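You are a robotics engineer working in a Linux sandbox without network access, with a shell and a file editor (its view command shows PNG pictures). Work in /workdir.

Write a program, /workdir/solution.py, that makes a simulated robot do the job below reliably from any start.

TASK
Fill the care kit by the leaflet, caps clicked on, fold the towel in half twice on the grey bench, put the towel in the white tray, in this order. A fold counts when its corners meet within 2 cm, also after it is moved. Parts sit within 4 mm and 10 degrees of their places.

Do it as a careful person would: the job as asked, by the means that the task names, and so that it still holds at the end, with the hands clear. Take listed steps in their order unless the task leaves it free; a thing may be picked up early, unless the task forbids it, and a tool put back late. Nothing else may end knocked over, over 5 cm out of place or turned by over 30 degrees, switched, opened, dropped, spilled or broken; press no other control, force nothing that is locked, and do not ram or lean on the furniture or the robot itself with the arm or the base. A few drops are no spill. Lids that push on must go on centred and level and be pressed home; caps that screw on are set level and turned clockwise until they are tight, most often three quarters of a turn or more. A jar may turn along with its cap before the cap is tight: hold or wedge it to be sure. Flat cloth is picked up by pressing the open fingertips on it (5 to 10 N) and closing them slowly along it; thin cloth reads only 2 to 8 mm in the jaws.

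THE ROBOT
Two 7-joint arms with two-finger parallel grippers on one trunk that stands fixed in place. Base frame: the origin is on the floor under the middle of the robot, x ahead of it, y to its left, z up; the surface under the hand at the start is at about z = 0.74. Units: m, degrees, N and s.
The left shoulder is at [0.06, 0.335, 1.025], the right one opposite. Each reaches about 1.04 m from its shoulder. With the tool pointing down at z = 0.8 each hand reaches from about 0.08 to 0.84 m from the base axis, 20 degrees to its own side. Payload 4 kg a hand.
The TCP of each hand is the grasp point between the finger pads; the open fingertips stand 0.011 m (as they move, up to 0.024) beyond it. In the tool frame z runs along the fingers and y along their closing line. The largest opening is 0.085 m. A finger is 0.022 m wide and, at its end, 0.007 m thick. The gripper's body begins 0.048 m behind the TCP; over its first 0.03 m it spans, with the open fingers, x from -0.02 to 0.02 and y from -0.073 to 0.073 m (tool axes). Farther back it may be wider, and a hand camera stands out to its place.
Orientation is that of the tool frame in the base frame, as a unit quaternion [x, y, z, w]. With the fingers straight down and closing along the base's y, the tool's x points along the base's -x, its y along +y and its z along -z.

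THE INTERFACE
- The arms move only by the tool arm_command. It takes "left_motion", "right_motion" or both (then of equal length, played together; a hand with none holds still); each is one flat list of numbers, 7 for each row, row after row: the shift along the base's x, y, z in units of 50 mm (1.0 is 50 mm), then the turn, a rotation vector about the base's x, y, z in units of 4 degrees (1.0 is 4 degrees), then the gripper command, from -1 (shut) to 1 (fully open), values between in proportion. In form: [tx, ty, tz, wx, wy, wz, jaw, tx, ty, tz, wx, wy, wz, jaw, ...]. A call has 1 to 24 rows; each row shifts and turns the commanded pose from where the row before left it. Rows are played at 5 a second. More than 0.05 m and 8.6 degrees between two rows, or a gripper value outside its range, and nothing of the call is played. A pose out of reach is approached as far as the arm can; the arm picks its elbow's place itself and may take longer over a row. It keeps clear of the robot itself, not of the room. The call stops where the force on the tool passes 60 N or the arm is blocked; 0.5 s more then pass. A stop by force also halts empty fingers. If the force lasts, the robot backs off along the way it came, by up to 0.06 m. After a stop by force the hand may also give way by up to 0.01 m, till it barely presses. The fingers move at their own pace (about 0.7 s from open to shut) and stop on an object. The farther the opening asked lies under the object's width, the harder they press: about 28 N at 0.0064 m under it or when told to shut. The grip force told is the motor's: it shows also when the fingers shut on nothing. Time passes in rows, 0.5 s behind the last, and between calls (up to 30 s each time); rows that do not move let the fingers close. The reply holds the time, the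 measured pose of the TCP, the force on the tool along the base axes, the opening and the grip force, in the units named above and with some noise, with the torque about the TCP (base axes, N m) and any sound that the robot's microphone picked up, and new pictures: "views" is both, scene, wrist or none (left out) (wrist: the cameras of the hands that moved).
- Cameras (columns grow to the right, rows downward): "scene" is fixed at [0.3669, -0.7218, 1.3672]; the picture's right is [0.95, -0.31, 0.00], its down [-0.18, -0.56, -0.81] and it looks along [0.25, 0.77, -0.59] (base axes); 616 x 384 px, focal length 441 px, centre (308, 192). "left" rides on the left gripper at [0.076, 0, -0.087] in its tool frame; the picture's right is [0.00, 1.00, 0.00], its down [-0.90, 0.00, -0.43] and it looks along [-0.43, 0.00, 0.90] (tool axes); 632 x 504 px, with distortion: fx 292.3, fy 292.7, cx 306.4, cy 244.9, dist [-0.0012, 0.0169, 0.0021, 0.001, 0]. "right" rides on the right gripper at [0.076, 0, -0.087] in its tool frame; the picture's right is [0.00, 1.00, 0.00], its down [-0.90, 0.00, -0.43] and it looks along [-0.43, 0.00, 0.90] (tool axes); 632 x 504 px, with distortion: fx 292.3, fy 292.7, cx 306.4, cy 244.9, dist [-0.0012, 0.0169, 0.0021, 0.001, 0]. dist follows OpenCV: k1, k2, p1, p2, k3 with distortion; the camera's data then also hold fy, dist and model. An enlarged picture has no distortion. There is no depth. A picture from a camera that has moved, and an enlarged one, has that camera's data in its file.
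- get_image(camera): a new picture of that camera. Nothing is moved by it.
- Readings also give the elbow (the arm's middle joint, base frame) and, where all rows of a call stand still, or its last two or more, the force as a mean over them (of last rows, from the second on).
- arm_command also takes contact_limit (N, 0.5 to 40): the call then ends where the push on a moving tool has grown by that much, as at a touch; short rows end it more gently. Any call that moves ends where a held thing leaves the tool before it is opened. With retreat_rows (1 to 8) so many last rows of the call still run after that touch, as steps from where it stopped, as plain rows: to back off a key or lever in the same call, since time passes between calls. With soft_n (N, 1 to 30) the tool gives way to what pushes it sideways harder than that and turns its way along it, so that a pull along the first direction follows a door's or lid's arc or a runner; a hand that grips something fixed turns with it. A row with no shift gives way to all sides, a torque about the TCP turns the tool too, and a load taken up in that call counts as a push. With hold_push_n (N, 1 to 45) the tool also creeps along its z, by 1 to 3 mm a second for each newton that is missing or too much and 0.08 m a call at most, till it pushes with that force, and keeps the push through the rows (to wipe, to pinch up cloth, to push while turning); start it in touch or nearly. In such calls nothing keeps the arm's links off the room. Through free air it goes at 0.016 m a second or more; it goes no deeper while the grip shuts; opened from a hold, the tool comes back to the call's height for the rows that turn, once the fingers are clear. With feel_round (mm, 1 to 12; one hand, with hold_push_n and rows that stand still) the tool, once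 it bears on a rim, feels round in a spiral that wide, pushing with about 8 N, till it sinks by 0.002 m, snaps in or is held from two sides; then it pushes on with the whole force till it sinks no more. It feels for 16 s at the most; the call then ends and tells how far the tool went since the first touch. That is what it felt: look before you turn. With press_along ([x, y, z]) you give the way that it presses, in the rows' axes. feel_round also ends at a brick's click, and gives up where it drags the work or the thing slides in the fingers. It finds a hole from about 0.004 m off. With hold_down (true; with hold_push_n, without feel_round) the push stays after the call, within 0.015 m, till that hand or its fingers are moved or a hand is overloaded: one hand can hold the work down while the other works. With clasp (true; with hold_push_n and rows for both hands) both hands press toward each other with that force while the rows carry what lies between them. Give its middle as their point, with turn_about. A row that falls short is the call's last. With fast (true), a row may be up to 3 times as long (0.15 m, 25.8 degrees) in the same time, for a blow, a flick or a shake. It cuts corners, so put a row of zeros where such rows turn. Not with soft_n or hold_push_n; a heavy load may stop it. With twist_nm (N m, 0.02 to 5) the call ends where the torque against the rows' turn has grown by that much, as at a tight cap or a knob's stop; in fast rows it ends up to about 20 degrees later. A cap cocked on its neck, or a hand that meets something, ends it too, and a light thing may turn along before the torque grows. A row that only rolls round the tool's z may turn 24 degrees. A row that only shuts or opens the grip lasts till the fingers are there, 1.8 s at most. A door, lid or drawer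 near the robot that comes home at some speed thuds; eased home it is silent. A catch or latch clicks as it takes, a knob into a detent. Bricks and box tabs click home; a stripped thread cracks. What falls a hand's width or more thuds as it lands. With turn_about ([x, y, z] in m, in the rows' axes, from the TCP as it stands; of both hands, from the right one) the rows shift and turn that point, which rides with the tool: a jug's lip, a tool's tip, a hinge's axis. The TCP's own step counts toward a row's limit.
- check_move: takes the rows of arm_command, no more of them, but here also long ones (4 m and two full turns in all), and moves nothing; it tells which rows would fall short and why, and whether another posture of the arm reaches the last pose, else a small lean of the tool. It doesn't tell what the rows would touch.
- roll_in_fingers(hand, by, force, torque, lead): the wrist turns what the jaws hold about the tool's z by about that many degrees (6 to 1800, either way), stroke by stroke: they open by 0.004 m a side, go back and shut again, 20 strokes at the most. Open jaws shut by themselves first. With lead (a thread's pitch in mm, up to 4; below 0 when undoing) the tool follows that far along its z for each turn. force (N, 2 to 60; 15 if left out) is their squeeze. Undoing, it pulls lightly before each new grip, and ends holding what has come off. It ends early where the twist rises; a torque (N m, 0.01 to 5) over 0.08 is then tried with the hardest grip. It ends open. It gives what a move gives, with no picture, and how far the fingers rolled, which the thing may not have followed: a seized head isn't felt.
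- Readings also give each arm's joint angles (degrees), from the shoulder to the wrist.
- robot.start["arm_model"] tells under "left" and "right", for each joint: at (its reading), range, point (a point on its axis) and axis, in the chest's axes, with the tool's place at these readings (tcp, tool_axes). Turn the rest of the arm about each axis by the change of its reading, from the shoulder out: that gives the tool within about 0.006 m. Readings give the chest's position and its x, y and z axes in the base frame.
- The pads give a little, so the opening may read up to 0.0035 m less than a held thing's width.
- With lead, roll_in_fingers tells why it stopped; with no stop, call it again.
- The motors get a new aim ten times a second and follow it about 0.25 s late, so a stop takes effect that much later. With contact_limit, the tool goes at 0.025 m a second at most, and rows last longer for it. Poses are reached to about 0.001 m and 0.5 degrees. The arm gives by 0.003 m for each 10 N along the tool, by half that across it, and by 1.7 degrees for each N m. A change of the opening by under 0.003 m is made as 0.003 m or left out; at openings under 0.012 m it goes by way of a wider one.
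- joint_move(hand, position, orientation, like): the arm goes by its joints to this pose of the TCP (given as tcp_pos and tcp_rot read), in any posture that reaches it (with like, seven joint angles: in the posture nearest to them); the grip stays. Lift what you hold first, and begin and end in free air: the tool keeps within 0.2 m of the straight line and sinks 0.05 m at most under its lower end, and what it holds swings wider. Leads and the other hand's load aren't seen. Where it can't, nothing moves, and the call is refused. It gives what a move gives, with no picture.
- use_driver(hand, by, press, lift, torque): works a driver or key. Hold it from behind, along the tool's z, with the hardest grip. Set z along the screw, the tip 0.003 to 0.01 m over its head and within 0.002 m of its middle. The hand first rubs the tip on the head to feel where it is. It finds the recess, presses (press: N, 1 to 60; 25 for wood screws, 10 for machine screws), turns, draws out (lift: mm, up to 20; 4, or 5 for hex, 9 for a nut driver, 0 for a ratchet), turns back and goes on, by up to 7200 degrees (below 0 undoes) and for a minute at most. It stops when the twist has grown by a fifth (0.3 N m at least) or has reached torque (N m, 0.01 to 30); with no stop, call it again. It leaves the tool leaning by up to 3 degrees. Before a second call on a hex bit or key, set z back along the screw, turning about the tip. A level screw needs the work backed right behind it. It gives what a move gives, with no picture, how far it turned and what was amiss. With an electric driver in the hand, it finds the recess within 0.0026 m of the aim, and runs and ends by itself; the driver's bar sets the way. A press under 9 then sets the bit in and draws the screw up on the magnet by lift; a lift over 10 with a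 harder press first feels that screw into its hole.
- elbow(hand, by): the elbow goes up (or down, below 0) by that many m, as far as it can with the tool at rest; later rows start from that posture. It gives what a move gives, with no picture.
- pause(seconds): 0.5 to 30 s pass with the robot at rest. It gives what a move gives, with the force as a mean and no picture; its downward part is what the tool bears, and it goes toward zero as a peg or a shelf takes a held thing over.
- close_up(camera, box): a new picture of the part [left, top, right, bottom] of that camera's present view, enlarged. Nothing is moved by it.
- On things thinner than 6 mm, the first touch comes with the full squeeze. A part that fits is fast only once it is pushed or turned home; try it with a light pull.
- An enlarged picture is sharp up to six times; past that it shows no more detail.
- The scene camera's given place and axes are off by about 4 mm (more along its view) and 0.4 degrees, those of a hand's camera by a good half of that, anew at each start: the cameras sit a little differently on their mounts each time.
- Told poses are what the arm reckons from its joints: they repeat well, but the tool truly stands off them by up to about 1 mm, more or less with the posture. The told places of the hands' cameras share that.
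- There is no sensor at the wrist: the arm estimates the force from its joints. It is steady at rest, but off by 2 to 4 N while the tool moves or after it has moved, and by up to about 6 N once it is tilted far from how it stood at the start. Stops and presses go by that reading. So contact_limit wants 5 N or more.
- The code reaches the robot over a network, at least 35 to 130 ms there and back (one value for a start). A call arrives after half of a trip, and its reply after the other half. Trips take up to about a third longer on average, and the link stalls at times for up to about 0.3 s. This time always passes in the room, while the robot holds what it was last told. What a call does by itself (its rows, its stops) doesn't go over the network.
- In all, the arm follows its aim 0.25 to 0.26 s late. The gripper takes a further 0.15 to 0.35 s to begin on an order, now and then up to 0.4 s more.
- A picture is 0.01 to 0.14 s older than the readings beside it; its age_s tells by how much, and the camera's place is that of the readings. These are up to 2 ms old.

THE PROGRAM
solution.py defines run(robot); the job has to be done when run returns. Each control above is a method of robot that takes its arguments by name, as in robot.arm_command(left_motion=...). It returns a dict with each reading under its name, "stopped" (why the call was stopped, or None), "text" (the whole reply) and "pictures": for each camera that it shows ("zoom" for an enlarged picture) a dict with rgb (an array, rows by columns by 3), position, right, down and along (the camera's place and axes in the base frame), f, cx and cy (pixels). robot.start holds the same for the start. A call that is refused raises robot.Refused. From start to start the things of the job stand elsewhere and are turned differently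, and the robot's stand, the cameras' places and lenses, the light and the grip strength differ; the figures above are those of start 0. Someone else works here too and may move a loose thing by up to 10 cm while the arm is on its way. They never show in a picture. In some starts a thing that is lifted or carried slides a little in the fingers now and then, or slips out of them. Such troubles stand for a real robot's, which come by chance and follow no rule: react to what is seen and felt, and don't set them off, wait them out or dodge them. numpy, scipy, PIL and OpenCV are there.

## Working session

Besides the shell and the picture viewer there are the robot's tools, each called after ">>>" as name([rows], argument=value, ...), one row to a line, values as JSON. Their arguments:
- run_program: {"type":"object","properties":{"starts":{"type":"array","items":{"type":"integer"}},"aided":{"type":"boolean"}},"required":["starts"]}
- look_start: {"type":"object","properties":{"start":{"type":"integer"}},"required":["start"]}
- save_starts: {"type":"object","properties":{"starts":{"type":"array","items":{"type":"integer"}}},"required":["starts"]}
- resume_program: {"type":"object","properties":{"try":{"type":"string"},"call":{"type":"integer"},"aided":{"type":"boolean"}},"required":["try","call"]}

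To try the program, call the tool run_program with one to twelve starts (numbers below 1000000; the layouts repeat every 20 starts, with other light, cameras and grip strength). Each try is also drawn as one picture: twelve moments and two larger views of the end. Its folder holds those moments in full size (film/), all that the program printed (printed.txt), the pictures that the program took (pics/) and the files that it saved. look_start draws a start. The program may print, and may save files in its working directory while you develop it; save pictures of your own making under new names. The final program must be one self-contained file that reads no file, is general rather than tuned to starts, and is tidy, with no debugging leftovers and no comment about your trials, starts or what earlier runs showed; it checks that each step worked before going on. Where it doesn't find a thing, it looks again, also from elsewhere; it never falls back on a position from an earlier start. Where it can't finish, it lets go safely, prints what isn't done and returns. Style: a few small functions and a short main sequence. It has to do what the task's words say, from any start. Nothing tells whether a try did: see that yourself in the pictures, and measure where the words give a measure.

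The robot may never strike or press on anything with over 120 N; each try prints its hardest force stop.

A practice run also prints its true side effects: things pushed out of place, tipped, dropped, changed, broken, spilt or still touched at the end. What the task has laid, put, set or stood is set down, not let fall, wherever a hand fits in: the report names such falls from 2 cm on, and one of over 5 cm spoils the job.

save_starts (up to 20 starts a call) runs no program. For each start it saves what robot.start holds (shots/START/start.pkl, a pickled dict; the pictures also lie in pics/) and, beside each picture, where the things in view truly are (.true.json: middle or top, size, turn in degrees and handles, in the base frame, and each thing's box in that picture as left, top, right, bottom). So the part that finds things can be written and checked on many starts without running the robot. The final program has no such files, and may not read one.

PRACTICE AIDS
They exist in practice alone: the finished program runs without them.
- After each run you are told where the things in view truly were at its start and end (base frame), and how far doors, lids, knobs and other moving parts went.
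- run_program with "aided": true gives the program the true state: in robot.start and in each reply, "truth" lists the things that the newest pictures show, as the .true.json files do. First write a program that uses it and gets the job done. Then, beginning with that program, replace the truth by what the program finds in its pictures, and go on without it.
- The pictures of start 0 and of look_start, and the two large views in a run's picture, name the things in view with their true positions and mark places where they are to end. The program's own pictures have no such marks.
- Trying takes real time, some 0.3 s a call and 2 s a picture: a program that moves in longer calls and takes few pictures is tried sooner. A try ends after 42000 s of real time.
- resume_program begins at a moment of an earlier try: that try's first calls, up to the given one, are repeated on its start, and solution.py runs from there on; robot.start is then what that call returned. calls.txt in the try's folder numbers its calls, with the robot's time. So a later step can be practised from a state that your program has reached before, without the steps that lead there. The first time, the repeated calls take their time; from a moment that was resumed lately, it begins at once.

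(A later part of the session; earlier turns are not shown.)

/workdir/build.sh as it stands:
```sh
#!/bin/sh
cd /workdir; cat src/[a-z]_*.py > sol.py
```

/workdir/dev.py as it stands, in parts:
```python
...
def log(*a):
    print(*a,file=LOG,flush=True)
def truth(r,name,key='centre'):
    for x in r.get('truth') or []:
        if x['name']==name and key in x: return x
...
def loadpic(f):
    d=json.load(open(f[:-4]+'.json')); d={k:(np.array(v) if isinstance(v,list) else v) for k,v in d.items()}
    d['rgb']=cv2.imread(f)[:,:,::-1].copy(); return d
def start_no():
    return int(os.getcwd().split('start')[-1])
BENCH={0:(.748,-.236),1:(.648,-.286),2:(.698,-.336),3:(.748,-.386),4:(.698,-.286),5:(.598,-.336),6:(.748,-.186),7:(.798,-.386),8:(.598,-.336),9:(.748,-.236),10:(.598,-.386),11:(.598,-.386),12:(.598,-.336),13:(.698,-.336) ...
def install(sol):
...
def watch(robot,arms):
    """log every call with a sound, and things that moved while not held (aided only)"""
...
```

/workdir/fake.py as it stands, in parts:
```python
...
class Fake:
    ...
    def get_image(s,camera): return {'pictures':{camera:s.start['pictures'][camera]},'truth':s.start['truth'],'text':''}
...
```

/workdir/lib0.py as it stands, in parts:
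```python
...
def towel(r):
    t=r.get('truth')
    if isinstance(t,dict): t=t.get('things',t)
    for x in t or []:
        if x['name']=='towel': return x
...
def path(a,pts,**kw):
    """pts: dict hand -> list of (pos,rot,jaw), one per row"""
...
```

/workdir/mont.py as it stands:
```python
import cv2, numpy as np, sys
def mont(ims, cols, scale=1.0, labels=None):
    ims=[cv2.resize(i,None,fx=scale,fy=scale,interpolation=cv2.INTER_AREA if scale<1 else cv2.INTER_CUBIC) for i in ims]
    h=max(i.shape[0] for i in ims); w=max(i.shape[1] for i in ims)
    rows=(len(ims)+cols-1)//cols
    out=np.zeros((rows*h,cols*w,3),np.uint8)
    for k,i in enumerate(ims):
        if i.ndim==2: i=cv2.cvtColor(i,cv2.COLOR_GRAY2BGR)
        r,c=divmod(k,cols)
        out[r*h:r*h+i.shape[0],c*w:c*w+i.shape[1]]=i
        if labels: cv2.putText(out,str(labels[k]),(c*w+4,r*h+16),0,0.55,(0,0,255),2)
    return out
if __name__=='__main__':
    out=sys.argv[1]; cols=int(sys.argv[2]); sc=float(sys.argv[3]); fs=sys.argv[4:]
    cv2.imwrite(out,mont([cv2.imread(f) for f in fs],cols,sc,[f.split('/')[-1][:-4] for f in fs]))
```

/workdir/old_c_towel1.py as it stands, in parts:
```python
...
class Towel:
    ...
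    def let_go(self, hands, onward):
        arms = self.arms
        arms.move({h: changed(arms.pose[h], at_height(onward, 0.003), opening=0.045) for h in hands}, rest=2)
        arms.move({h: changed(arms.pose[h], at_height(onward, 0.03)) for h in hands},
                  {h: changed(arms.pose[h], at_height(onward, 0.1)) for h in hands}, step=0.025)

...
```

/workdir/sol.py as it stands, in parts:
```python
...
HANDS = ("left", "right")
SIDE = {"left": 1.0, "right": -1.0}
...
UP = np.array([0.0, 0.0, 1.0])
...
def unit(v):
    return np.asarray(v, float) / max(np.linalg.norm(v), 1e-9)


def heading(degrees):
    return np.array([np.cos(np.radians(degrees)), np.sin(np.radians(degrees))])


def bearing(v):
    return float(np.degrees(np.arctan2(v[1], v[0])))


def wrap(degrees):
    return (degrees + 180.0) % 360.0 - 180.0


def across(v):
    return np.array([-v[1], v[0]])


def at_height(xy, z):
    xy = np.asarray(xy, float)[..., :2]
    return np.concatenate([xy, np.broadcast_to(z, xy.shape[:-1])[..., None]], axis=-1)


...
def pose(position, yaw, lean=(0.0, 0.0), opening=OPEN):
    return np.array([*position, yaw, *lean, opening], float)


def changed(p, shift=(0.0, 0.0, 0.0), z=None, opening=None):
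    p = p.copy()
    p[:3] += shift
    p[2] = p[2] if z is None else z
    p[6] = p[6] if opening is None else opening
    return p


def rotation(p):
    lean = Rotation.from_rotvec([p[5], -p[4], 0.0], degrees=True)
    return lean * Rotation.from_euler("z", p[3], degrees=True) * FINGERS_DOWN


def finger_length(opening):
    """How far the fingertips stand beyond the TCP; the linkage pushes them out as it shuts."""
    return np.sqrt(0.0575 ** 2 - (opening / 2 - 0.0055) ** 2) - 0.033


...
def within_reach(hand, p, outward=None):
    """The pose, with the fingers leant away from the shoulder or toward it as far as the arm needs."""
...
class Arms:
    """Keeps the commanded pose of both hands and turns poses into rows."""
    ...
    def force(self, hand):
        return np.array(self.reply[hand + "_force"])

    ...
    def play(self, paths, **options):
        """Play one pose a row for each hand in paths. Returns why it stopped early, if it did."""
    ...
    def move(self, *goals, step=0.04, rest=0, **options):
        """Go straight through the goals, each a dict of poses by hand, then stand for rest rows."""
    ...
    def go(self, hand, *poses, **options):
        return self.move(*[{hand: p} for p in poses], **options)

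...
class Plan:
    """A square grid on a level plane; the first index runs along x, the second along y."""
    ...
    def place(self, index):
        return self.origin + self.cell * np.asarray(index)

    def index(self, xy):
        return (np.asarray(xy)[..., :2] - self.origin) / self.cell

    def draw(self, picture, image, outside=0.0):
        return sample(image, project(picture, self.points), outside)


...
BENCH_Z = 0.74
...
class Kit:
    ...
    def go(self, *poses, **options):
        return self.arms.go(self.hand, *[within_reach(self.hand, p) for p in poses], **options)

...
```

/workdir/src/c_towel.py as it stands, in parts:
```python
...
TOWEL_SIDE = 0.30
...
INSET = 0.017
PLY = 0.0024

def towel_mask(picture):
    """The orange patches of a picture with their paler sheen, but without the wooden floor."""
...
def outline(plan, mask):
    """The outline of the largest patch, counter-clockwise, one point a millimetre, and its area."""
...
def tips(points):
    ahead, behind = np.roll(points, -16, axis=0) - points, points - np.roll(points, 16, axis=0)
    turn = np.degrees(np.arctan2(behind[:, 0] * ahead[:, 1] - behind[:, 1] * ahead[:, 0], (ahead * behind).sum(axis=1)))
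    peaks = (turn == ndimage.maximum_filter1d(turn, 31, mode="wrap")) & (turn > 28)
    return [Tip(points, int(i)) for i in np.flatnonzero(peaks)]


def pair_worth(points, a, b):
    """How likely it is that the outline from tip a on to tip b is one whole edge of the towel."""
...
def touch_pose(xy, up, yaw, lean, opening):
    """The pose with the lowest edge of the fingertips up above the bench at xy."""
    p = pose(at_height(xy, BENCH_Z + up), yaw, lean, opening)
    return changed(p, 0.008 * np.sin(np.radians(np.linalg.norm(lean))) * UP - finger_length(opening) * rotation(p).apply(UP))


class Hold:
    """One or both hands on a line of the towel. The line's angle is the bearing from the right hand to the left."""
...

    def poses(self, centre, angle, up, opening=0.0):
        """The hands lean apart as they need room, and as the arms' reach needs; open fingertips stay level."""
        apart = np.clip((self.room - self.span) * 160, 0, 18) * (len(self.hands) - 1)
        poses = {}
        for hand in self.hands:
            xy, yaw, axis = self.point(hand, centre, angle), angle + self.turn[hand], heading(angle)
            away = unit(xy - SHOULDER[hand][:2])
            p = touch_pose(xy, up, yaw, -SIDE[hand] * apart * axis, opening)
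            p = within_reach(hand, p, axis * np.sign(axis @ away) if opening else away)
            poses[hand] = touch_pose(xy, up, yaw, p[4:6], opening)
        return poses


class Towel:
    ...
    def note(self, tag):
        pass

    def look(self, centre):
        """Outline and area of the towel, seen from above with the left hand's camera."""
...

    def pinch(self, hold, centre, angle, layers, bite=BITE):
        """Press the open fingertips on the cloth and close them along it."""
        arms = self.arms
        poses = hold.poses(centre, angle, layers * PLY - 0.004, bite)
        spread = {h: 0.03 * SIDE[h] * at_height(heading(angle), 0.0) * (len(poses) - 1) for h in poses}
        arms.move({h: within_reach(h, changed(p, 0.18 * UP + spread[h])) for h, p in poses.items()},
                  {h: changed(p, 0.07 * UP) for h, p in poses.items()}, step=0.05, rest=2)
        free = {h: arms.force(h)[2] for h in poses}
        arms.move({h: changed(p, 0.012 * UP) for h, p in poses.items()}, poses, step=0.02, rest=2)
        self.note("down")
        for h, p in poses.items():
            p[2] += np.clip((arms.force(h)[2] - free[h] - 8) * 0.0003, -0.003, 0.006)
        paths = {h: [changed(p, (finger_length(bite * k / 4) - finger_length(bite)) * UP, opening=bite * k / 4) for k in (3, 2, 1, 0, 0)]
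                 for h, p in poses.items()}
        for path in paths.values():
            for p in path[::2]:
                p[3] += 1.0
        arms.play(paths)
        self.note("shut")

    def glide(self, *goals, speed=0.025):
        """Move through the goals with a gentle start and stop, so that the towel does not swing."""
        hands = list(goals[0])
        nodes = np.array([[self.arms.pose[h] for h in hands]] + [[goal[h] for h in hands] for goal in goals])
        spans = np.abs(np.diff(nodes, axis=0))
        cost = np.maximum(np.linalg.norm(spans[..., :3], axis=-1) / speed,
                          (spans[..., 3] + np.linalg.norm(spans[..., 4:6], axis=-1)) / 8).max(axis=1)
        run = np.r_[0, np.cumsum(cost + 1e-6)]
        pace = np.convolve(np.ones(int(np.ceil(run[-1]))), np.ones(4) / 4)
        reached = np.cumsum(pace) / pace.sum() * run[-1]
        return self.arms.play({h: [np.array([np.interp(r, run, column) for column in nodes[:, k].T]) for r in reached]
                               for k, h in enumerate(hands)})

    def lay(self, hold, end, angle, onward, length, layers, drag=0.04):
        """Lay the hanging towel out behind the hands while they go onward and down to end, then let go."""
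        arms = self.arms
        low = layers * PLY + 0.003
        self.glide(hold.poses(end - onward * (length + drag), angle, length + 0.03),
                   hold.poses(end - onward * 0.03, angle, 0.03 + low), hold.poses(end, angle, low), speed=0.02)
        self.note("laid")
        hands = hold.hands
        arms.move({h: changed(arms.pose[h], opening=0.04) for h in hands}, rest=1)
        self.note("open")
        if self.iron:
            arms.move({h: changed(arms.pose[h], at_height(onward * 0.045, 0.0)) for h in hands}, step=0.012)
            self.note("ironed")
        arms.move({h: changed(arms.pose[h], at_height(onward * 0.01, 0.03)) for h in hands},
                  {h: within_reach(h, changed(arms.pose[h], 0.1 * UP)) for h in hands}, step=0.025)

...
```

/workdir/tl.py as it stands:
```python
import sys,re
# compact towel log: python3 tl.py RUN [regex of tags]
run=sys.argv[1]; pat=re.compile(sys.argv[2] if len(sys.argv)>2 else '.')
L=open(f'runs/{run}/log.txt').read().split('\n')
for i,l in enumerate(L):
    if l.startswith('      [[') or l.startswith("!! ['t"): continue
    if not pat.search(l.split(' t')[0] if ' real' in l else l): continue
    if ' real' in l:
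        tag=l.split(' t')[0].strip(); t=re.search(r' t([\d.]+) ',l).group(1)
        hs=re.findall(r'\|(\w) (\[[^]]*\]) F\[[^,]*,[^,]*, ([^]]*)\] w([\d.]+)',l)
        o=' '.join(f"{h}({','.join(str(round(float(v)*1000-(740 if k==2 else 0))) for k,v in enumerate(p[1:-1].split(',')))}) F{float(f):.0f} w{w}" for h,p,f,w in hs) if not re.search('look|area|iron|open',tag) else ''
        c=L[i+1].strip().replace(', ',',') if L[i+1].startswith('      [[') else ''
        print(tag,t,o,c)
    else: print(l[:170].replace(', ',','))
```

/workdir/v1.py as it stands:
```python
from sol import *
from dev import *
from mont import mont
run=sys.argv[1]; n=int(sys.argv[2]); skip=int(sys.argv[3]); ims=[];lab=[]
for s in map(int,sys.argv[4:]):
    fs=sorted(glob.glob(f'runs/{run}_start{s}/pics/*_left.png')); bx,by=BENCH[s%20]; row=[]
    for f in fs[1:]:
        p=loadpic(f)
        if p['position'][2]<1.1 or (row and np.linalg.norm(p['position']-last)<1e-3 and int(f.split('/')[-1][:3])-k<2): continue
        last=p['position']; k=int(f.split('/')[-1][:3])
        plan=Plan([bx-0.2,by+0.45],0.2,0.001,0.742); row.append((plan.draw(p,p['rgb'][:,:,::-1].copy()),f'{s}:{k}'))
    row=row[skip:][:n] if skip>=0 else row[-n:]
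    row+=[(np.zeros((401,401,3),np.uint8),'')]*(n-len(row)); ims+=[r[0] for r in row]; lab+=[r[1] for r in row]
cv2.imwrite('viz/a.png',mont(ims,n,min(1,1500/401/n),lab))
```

View /workdir/viz/a.png

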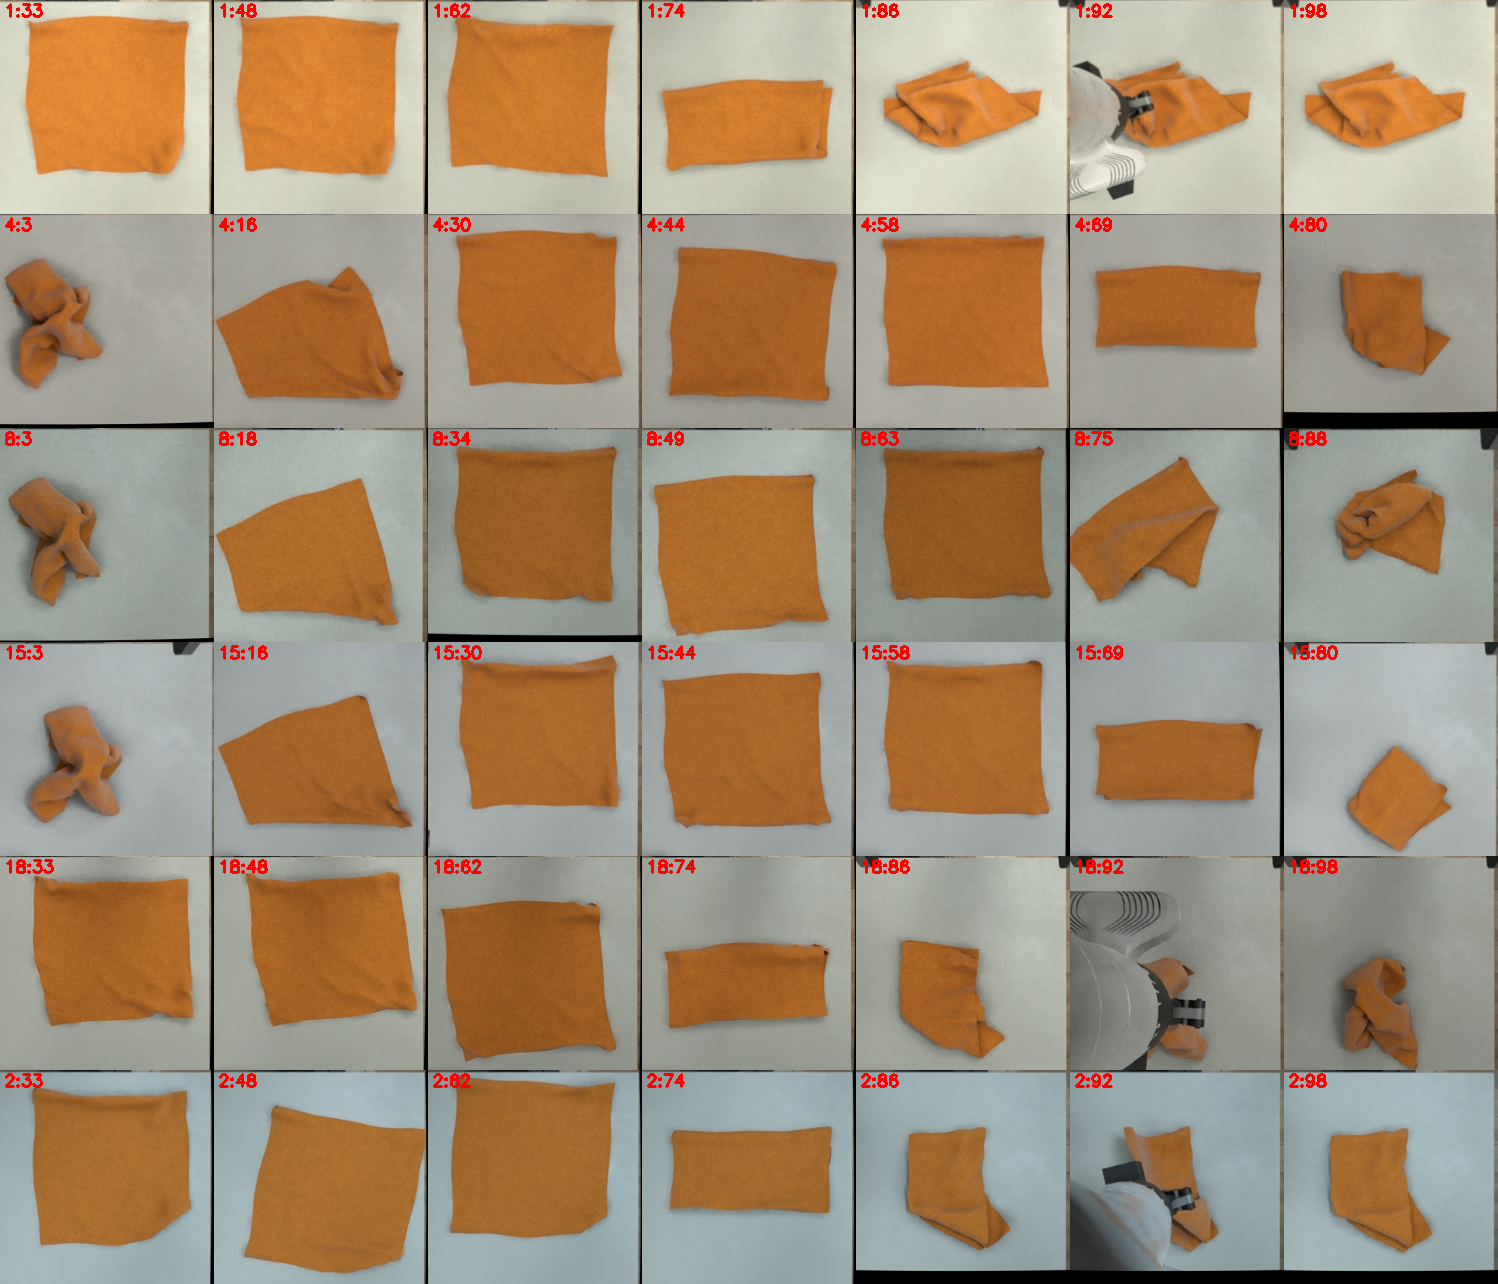

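```bash
cd /workdir && for s in 4 8 15 18 2; do echo == $s; python3 tl.py 018_start$s | sed -n '/^notflat/,/^fold2/p' | grep -v -E "^\[|^open|^!!"; done
```

```text
== 4
notflat area 0.0821 111.5  [[624,325,1],[345,312,1],[344,16,2],[619,27,1]] 0.96 0.755
down 118.1 l(480,305,24) F7 w35.9 r(486,31,25) F8 w35.9 [[624,325,1],[345,311,1],[344,16,2],[619,27,1]] 0.96 0.755
shut 119.7 l(479,305,25) F5 w2.3 r(487,31,26) F8 w2.0 [[609,328,1],[354,312,1],[355,13,1],[612,27,1]] 0.9 0.755
hung 122.7 l(479,304,187) F-1 w2.3 r(486,30,187) F0 w2.0 [[472,322,31],[475,314,40],[481,16,30],[482,23,36]] 0.11 0.916
laid 127.6 l(535,303,33) F0 w2.3 r(537,30,32) F1 w2.0 [[409,321,1],[411,313,3],[407,14,6],[418,22,14]] 0.49 0.762
fold1 area 0.0434 135.2  [[409,321,1],[411,312,3],[406,15,6],[417,23,13]] 0.51 0.756
down 142.9 l(531,167,25) F3 w36.3 r(408,166,25) F3 w36.3 [[416,321,1],[420,312,3],[409,17,7],[420,25,14]] 0.5 0.756
shut 144.5 l(531,166,26) F6 w1.6 r(408,166,26) F4 w2.3 [[420,315,1],[419,296,4],[409,31,1],[421,30,8]] 0.45 0.767
hung 147.5 l(530,167,186) F-0 w1.6 r(409,166,188) F0 w2.3 [[518,237,6],[421,168,35],[417,166,31],[497,110,7]] 0.16 0.919
laid 152.1 l(540,87,36) F1 w1.6 r(417,86,38) F1 w2.3 [[532,271,4],[424,212,3],[423,199,1],[500,145,1]] 0.31 0.772
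fold2 area 0.0268 159.4  [[532,272,5],[423,212,1],[422,199,1],[500,146,1]] 0.32 0.779
== 8
notflat area 0.0806 126.0  [[513,282,1],[235,255,14],[234,-33,1],[520,-10,1]] 0.95 0.756
down 132.8 l(374,259,25) F12 w28.9 r(377,-19,25) F8 w27.5 [[513,282,1],[235,255,14],[234,-33,1],[520,-10,1]] 0.95 0.756
shut 134.9 l(373,260,25) F6 w0.0 r(377,-18,26) F8 w2.4 [[498,284,1],[244,257,14],[247,-35,1],[499,-11,1]] 0.9 0.755
hung 138.0 l(373,259,189) F-0 w0.0 r(377,-18,190) F2 w2.4 [[501,174,1],[246,129,14],[312,-67,64],[375,-28,61]] 0.5 0.916
laid 142.2 l(508,254,31) F-1 w0.0 r(508,-23,31) F1 w2.4 [[496,152,1],[255,119,14],[424,-111,1],[480,36,1]] 0.54 0.773
ironed 145.3  [[496,152,1],[255,119,14],[424,-111,1],[480,37,1]] 0.55 0.773
fold1 area 0.0451 151.4  [[496,152,1],[255,119,14],[424,-111,1],[480,37,1]] 0.55 0.773
down 156.7 l(497,117,26) F6 w28.4 r(338,8,26) F5 w27.5 [[498,152,1],[255,119,14],[424,-111,1],[480,37,1]] 0.55 0.773
shut 158.4 l(498,118,26) F7 w0.0 r(339,9,26) F8 w2.7 [[510,139,1],[253,102,14],[400,-112,1],[480,37,1]] 0.55 0.774
hung 161.4 l(496,117,190) F-2 w0.0 r(338,9,190) F-1 w2.4 [[457,166,1],[315,-21,45],[286,-19,36],[478,23,1]] 0.34 0.91
laid 167.7 l(546,37,37) F-0 w0.0 r(356,36,38) F4 w2.4 [[472,199,1],[304,150,14],[284,151,18],[446,43,1]] 0.31 0.802
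ironed 170.8  [[473,203,1],[303,160,9],[281,159,18],[446,44,1]] 0.32 0.803
fold2 area 0.0261 174.9  [[473,203,1],[303,160,9],[281,159,18],[446,44,1]] 0.32 0.803
== 15
notflat area 0.0804 116.3  [[575,275,1],[294,247,24],[292,-26,16],[563,-15,1]] 0.94 0.764
down 123.1 l(427,256,25) F6 w28.3 r(430,-16,25) F8 w28.1 [[575,275,1],[294,247,24],[292,-27,15],[563,-15,1]] 0.94 0.764
shut 125.2 l(428,256,25) F7 w1.9 r(431,-18,27) F11 w6.5 [[559,279,1],[305,253,23],[297,-30,11],[552,-17,1]] 0.9 0.765
hung 128.3 l(427,256,191) F-2 w1.9 r(429,-16,190) F1 w1.6 [[424,279,34],[402,254,39],[417,-30,30],[427,-15,42]] 0.12 0.914
laid 132.7 l(537,252,32) F2 w1.9 r(537,-20,31) F-0 w1.6 [[418,273,12],[415,251,29],[408,-38,7],[430,-12,5]] 0.5 0.769
fold1 area 0.0428 140.0  [[415,273,10],[411,251,26],[408,-38,8],[430,-11,6]] 0.5 0.766
down 146.8 l(529,117,26) F0 w28.1 r(408,117,26) F7 w28.1 [[418,272,11],[415,251,27],[410,-36,8],[432,-10,6]] 0.52 0.767
shut 148.8 l(529,118,27) F4 w1.9 r(408,116,26) F5 w0.0 [[424,269,11],[421,248,27],[410,-30,8],[436,-9,3]] 0.49 0.767
hung 151.8 l(528,117,192) F-4 w1.6 r(408,116,190) F-0 w0.0 [[574,174,1],[552,178,9],[471,99,1],[505,99,10]] 0.16 0.916
laid 156.4 l(539,36,38) F2 w1.6 r(420,35,36) F0 w0.0 [[557,219,9],[521,210,13],[464,126,1],[527,126,1]] 0.25 0.778
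fold2 area 0.0213 163.7  [[558,224,8],[522,214,13],[464,126,1],[527,127,1]] 0.25 0.782
== 18
notflat area 0.0809 113.1  [[613,419,1],[340,372,13],[350,91,12],[638,133,1]] 0.96 0.759
down 120.4 l(467,390,24) F5 w36.0 r(488,115,25) F5 w36.0 [[613,419,1],[339,372,12],[351,90,12],[638,133,1]] 0.96 0.755
shut 122.7 l(468,390,26) F7 w2.6 r(488,115,26) F5 w2.3 [[596,421,1],[352,373,9],[369,86,10],[613,127,1]] 0.87 0.756
hung 125.8 l(467,389,187) F-2 w2.6 r(487,115,186) F-2 w2.3 [[462,404,31],[458,381,40],[462,101,37],[487,118,29]] 0.12 0.914
laid 130.6 l(537,404,33) F0 w2.6 r(538,130,32) F0 w2.3 [[438,421,9],[417,394,14],[414,109,8],[434,139,8]] 0.47 0.761
ironed 133.7  [[436,417,8],[417,389,14],[431,106,11],[447,136,9]] 0.5 0.758
fold1 area 0.0417 139.5  [[436,417,8],[417,389,14],[430,107,11],[447,136,9]] 0.5 0.758
down 146.5 l(544,268,26) F4 w36.0 r(423,259,26) F2 w35.6 [[435,416,6],[418,387,14],[436,109,12],[451,138,9]] 0.51 0.757
shut 148.8 l(544,267,27) F5 w2.0 r(425,260,27) F5 w2.3 [[434,410,12],[418,377,14],[430,125,8],[456,145,3]] 0.45 0.767
hung 151.7 l(543,268,187) F-1 w2.0 r(424,259,187) F-2 w2.3 [[565,344,8],[431,272,40],[424,250,29],[532,235,11]] 0.15 0.914
laid 156.3 l(540,187,37) F1 w2.0 r(421,187,39) F3 w2.3 [[566,356,9],[433,301,14],[416,306,1],[538,281,10]] 0.3 0.786
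ironed 159.2  [[591,342,7],[436,284,17],[423,299,1],[544,271,11]] 0.34 0.787
fold2 area 0.0288 165.1  [[591,342,7],[437,279,17],[422,294,1],[544,270,11]] 0.34 0.785
== 2
notflat area 0.0830 116.2  [[328,262,1],[312,-27,15],[604,-46,2],[562,220,1]] 0.97 0.755
down 123.4 l(469,240,23) F7 w43.5 r(461,-27,24) F6 w44.0 [[328,262,1],[313,-27,15],[603,-46,2],[562,220,1]] 0.97 0.755
shut 125.0 l(470,240,25) F8 w4.1 r(461,-27,26) F5 w2.4 [[328,262,1],[333,-29,14],[590,-45,2],[544,218,1]] 0.88 0.76
hung 127.9 l(470,239,183) F1 w2.4 r(461,-27,183) F-3 w2.4 [[476,256,16],[448,-33,27],[466,-37,24],[468,251,54]] 0.12 0.912
laid 132.5 l(538,249,32) F1 w2.4 r(540,-17,32) F-1 w2.4 [[390,264,1],[411,-26,14],[413,-27,1],[438,267,1]] 0.51 0.761
ironed 135.4  [[401,267,1],[413,-24,14],[413,-24,1],[440,268,1]] 0.53 0.755
fold1 area 0.0442 141.2  [[402,268,1],[412,-23,14],[412,-24,1],[441,269,1]] 0.53 0.755
down 148.0 l(548,115,24) F5 w43.5 r(419,118,24) F0 w43.2 [[410,269,1],[415,-21,14],[415,-22,1],[450,268,1]] 0.53 0.755
shut 150.3 l(547,114,26) F7 w3.2 r(420,118,26) F4 w2.4 [[409,250,1],[414,-3,15],[412,-5,1],[458,257,1]] 0.47 0.76
hung 153.0 l(547,116,182) F-1 w2.0 r(419,117,183) F-2 w2.4 [[415,113,24],[428,105,34],[601,74,1],[546,172,1]] 0.13 0.911
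laid 157.4 l(545,37,37) F3 w2.0 r(417,35,38) F-2 w2.4 [[404,162,1],[429,100,4],[620,151,1],[594,205,8]] 0.33 0.782
ironed 160.5  [[403,156,1],[430,98,4],[618,163,1],[592,199,24]] 0.35 0.779
fold2 area 0.0298 166.2  [[403,157,1],[430,98,4],[618,163,1],[591,199,27]] 0.35 0.777
```

```bash
cd /workdir && cat > v2.py <<'E'
from sol import *
from dev import *
from mont import mont
ims=[];lab=[]
for s,k in ((4,58),(18,62),(4,69),(18,74)):
    p=loadpic(f'runs/018_start{s}/pics/{k:03d}_left.png'); bx,by=BENCH[s%20]
    plan=Plan([bx-0.2,by+0.45],0.18,0.0005,0.742); im=plan.draw(p,p['rgb'][:,:,::-1].copy())
    g=im[...,2].astype(np.float32); m=(im[...,2].astype(int)-im[...,0])>50
    g=np.clip((g/np.median(g[m])-1)*600+128,0,255).astype(np.uint8)
    ims.append(np.dstack([g]*3)); lab.append(f'{s}:{k}')
cv2.imwrite('viz/a.png',mont(ims,2,0.9,lab))
E
python3 v2.py
```

```text
(no output)
```

View /workdir/viz/a.png

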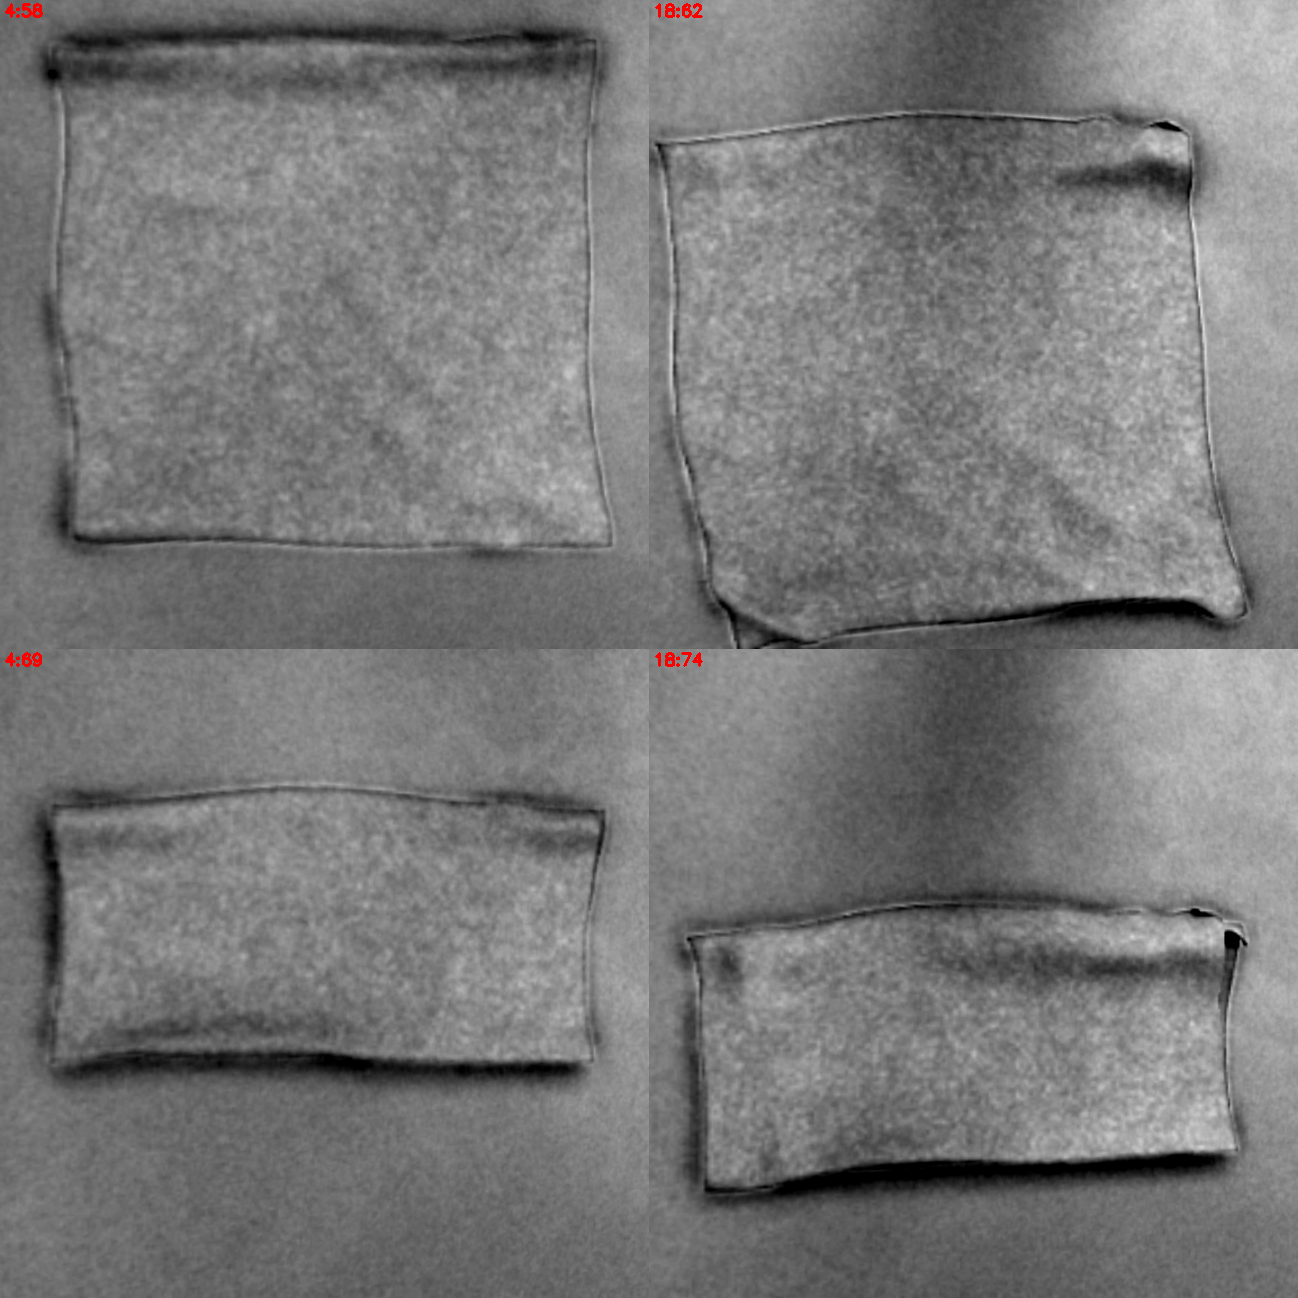

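```bash
cd /workdir
python3 - <<'E'
s=open('src/c_towel.py').read()
s=s.replace("PLY = 0.0024","PLY = 0.0012")
s=s.replace('''    def poses(self, centre, angle, up, opening=0.0):''','''    def poses(self, centre, angle, up, opening=0.0, tilt=(0.0, 0.0)):''')
s=s.replace("p = touch_pose(xy, up, yaw, -SIDE[hand] * apart * axis, opening)","p = touch_pose(xy, up, yaw, tilt - SIDE[hand] * apart * axis, opening)")
a=s.index("    def pinch("); b=s.index("    def glide(")
s=s[:a]+'''    def pinch(self, hold, edge, angle, inward, layers):
        """Press one finger on the cloth and the other on the bench beyond its edge, and close toward the first."""
        arms, bite = self.arms, self.bite
        tilt = inward * np.degrees(layers * PLY * self.tilt / (bite + 0.007))
        centre = edge + inward * (bite / 2 - self.gap)
        poses = hold.poses(centre, angle, layers * PLY / 2 - 0.001 - 0.0003 * self.press, bite, tilt)
        spread = {h: 0.03 * SIDE[h] * at_height(heading(angle), 0.0) * (len(poses) - 1) for h in poses}
        arms.move({h: within_reach(h, changed(p, 0.18 * UP + spread[h])) for h, p in poses.items()},
                  {h: changed(p, 0.07 * UP) for h, p in poses.items()}, step=0.05, rest=2)
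        free = {h: arms.force(h)[2] for h in poses}
        arms.move({h: changed(p, 0.012 * UP) for h, p in poses.items()}, poses, step=0.02, rest=2)
        self.note("down")
        paths = {}
        for h, p in poses.items():
            p[2] += np.clip((arms.force(h)[2] - free[h] - self.press) * 0.0003, -0.003, 0.006)
            openings = bite * np.clip(1 - np.arange(-1, 9) / 7, 0, 1)
            paths[h] = [changed(p, at_height(inward * self.shift * (bite - last) / 2 + 0.0002 * (k % 2), finger_length(last) - finger_length(bite)), opening=now)
                        for k, (last, now) in enumerate(zip(openings, openings[1:]))]
        arms.play(paths)
        self.note("shut")

'''+s[b:]
a=s.index("    def lay(");
s=s[:a]+'''    def let_go(self, hands):
        arms = self.arms
        self.note("laid")
        arms.move({h: changed(arms.pose[h], opening=self.bite + 0.006) for h in hands}, rest=1)
        self.note("open")
        arms.move({h: changed(arms.pose[h], 0.03 * UP) for h in hands},
                  {h: within_reach(h, changed(arms.pose[h], 0.1 * UP)) for h in hands}, step=0.025)

    def lay(self, hold, end, angle, onward, length, layers, drag=0.04):
        """Lay the hanging towel out behind the hands while they go onward and down to end, then let go."""
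        low = 2 * layers * PLY + 0.003
        self.glide(hold.poses(end - onward * (length + drag), angle, length + 0.03),
                   hold.poses(end - onward * 0.03, angle, 0.03 + low), hold.poses(end, angle, low), speed=0.02)
        self.let_go(hold.hands)

    def lift(self, a, b, centre, angle, layers):
        """Pinch an edge at both ends, with the towel on the left of the way from a to b, hang it up over
        centre and pull it taut. Returns the hold and the side that the pinched edge faces."""
        arms = self.arms
        start = angle + (bearing(b - a) - angle + 110) % 180 - 110
        hold = Hold(HANDS, (a + b) / 2, start, np.linalg.norm(b - a), centre, angle)
        self.pinch(hold, (a + b) / 2, start, across(unit(b - a)), layers)
        onward = -across(heading(angle)) * np.sign(heading(start) @ (b - a))
        hold.span -= 0.006
        return hold, onward

    def hang(self, hold, centre, angle):
        arms = self.arms
        self.glide({h: changed(p, 0.05 * UP) for h, p in arms.pose.items()}, hold.poses(centre, angle, 0.31), speed=0.04)
        self.note("lifted")
        if min(arms.width(h) for h in HANDS) > 0.001:
            hold.span += 0.1
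            arms.move(hold.poses(centre, angle, 0.31), step=0.005, contact_limit=5)
            ends = [p[:3] + finger_length(0.0) * rotation(p).apply(UP) for p in arms.pose.values()]
            hold.span = np.linalg.norm(ends[0] - ends[1]) - 0.005
            print("span", round(hold.span, 3))

    def lay_out(self, a, b):
        """Lift the towel by two points of its outline, pull it taut between them and lay it out."""
        hold, onward = self.lift(a, b, self.spot, 90, 1)
        end = self.spot + onward * 0.133
        self.hang(hold, end - onward * 0.305, 90)
        self.lay(hold, end, 90, onward, 0.265, 1)

    def spread(self, centre):
        for count in range(4):
            points, area = self.look(centre)
            self.note(f"look area {area:.4f}")
            found = tips(points)
            print([(t.place.round(3).tolist(), round(t.angle), round(float(t.quality), 2)) for t in found if t.quality > 0.01])
            a, b = max(((a, b) for a in found for b in found if a is not b),
                       key=lambda ab: pair_worth(points, *ab) * (0.6 + 0.4 * abs(unit(ab[0].place - ab[1].place)[1])))
            if count == 3 or (area > 0.078 and min(a.quality, b.quality) > 0.3):
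                return a.place, b.place
            along = unit(b.place - a.place)
            self.lay_out(*[t.place + 1.414 * INSET * t.inward - INSET * across(along) for t in (a, b)])
            centre = self.spot

    def seen_corner(self, hand, near, inward):
        """The corner of the towel on the bench near a point, as that hand's camera sees it."""
        picture = self.arms.picture(hand)
        plan = Plan(near, 0.16, 0.001, BENCH_Z + 0.004)
        points, _ = outline(plan, plan.draw(picture, towel_mask(picture)))
        found = [t for t in tips(points) if t.inward @ inward > 0.7 and np.linalg.norm(t.place - near) < 0.06]
        print("   corner", hand, [(t.place.round(3).tolist(), round(t.angle), round(float(t.quality), 2)) for t in found])
        return min((t.place for t in found), key=lambda place: place @ inward, default=near)

    def fold(self, a, b, centre, angle, layers):
        """Lift the towel by the corners a and b, lay its lower half round centre and fold the upper half onto it."""
        along = unit(b - a)
        width = np.linalg.norm(b - a)
        hold, onward = self.lift(a + INSET * along, b - INSET * along, centre, angle, layers)
        edge = centre + onward * 0.072
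        length = TOWEL_SIDE - self.bite + self.gap
        self.hang(hold, edge + onward * 0.03, angle)
        self.glide(hold.poses(edge + onward * 0.03, angle, length + 0.02), hold.poses(edge - onward * 0.15, angle, length - 0.13), speed=0.02)
        self.note("half")
        ends = {h: edge + SIDE[h] * width / 2 * heading(angle) for h in HANDS}
        for back, up in ((0.06, 0.06), (0.02, 4 * layers * PLY + 0.004)):
            ends = {h: self.seen_corner(h, ends[h], unit(-onward - SIDE[h] * heading(angle))) for h in HANDS}
            turn = wrap(bearing(ends["left"] - ends["right"]) - angle)
            self.glide(hold.poses((ends["left"] + ends["right"]) / 2 - onward * back, angle + turn, up), speed=0.02)
            self.note("back")
        self.let_go(HANDS)
'''
open('src/c_towel.py','w').write(s)
E
./build.sh; cat > solution.py <<'E'
import sys; sys.path.insert(0,'/workdir')
import sol, dev
from sol import *
dev.install(sol)
def quad(tw,centre,tag):
    pts,area=tw.look(centre); tw.note(tag+f' area {area:.4f}')
    best=sorted(sorted(tips(pts),key=lambda t:-t.quality)[:4],key=lambda t:t.index)
    dev.log([(t.place.round(3).tolist(), round(t.angle), round(float(t.quality), 2)) for t in best])
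    box=cv2.boxPoints(cv2.minAreaRect((pts*1000).astype(np.float32))).astype(float)/1000
    c=np.array([pts[np.argmax(pts@unit(b-box.mean(axis=0))+pts@np.sign(b-box.mean(axis=0))*2)] for b in box])
    return c[np.argsort([(bearing(p-c.mean(axis=0))+180)%360 for p in c])]   # near-right, far-right, far-left, near-left
def run(robot):
  try:
    arms=Arms(robot); s=dev.start_no(); dev.watch(robot,arms)
    bx,by=dev.BENCH[s%20]
    tw=Towel(arms,[bx-0.396+0.19,by+0.6425-0.19])
    tw.bite,tw.gap,tw.press,tw.tilt,tw.shift={1:(.044,.003,10,1,1),4:(.044,.003,10,1,0),8:(.036,.002,10,1,1),15:(.052,.004,10,1,1),18:(.044,.003,16,1.5,1),2:(.036,.002,8,0,0)}[s%20]
    a,b=tw.spread(dev.truth(robot.start,'towel')['centre'][:2])
    mid=np.array([np.clip(0.48,tw.spot[0]-0.03,tw.spot[0]+0.06),tw.spot[1]])
    tw.fold(a,b,mid,90,1)
    c=quad(tw,mid,'fold1')
    mid2=mid-[0,0.06]
    tw.fold(c[0],c[1],mid2,0,2)
    c=quad(tw,mid2,'fold2')
    e=(c[2]+c[3])/2; inward=across(unit(c[3]-c[2])); ang=wrap(bearing(c[2]-c[3]))
    arms.go('left',pose([0.42,0.45,1.05],180),step=0.05)
    hold=Hold(['right'],e,ang,0.,e,ang)
    tw.pinch(hold,e,ang,inward,4)
    tw.glide(hold.poses(e+inward*0.1,ang,0.16),speed=0.02); tw.note('carried')
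    robot.get_image(camera='right'); robot.get_image(camera='scene')
    tw.lay(hold,e,0,np.array([0,1.]),0.115,4,0.02)
    quad(tw,mid2,'end')
  except robot.Refused as e: dev.log('REFUSED',e)
E
python3 fake.py 1 2>&1 | tail -3 | cut -c1-300
```

```text
    axis = tuple(normalize_axis_index(ax, ndim, argname) for ax in axis)
                 ~~~~~~~~~~~~~~~~~~~~^^^^^^^^^^^^^^^^^^^
numpy.exceptions.AxisError: axis 0 is out of bounds for array of dimension 0
```

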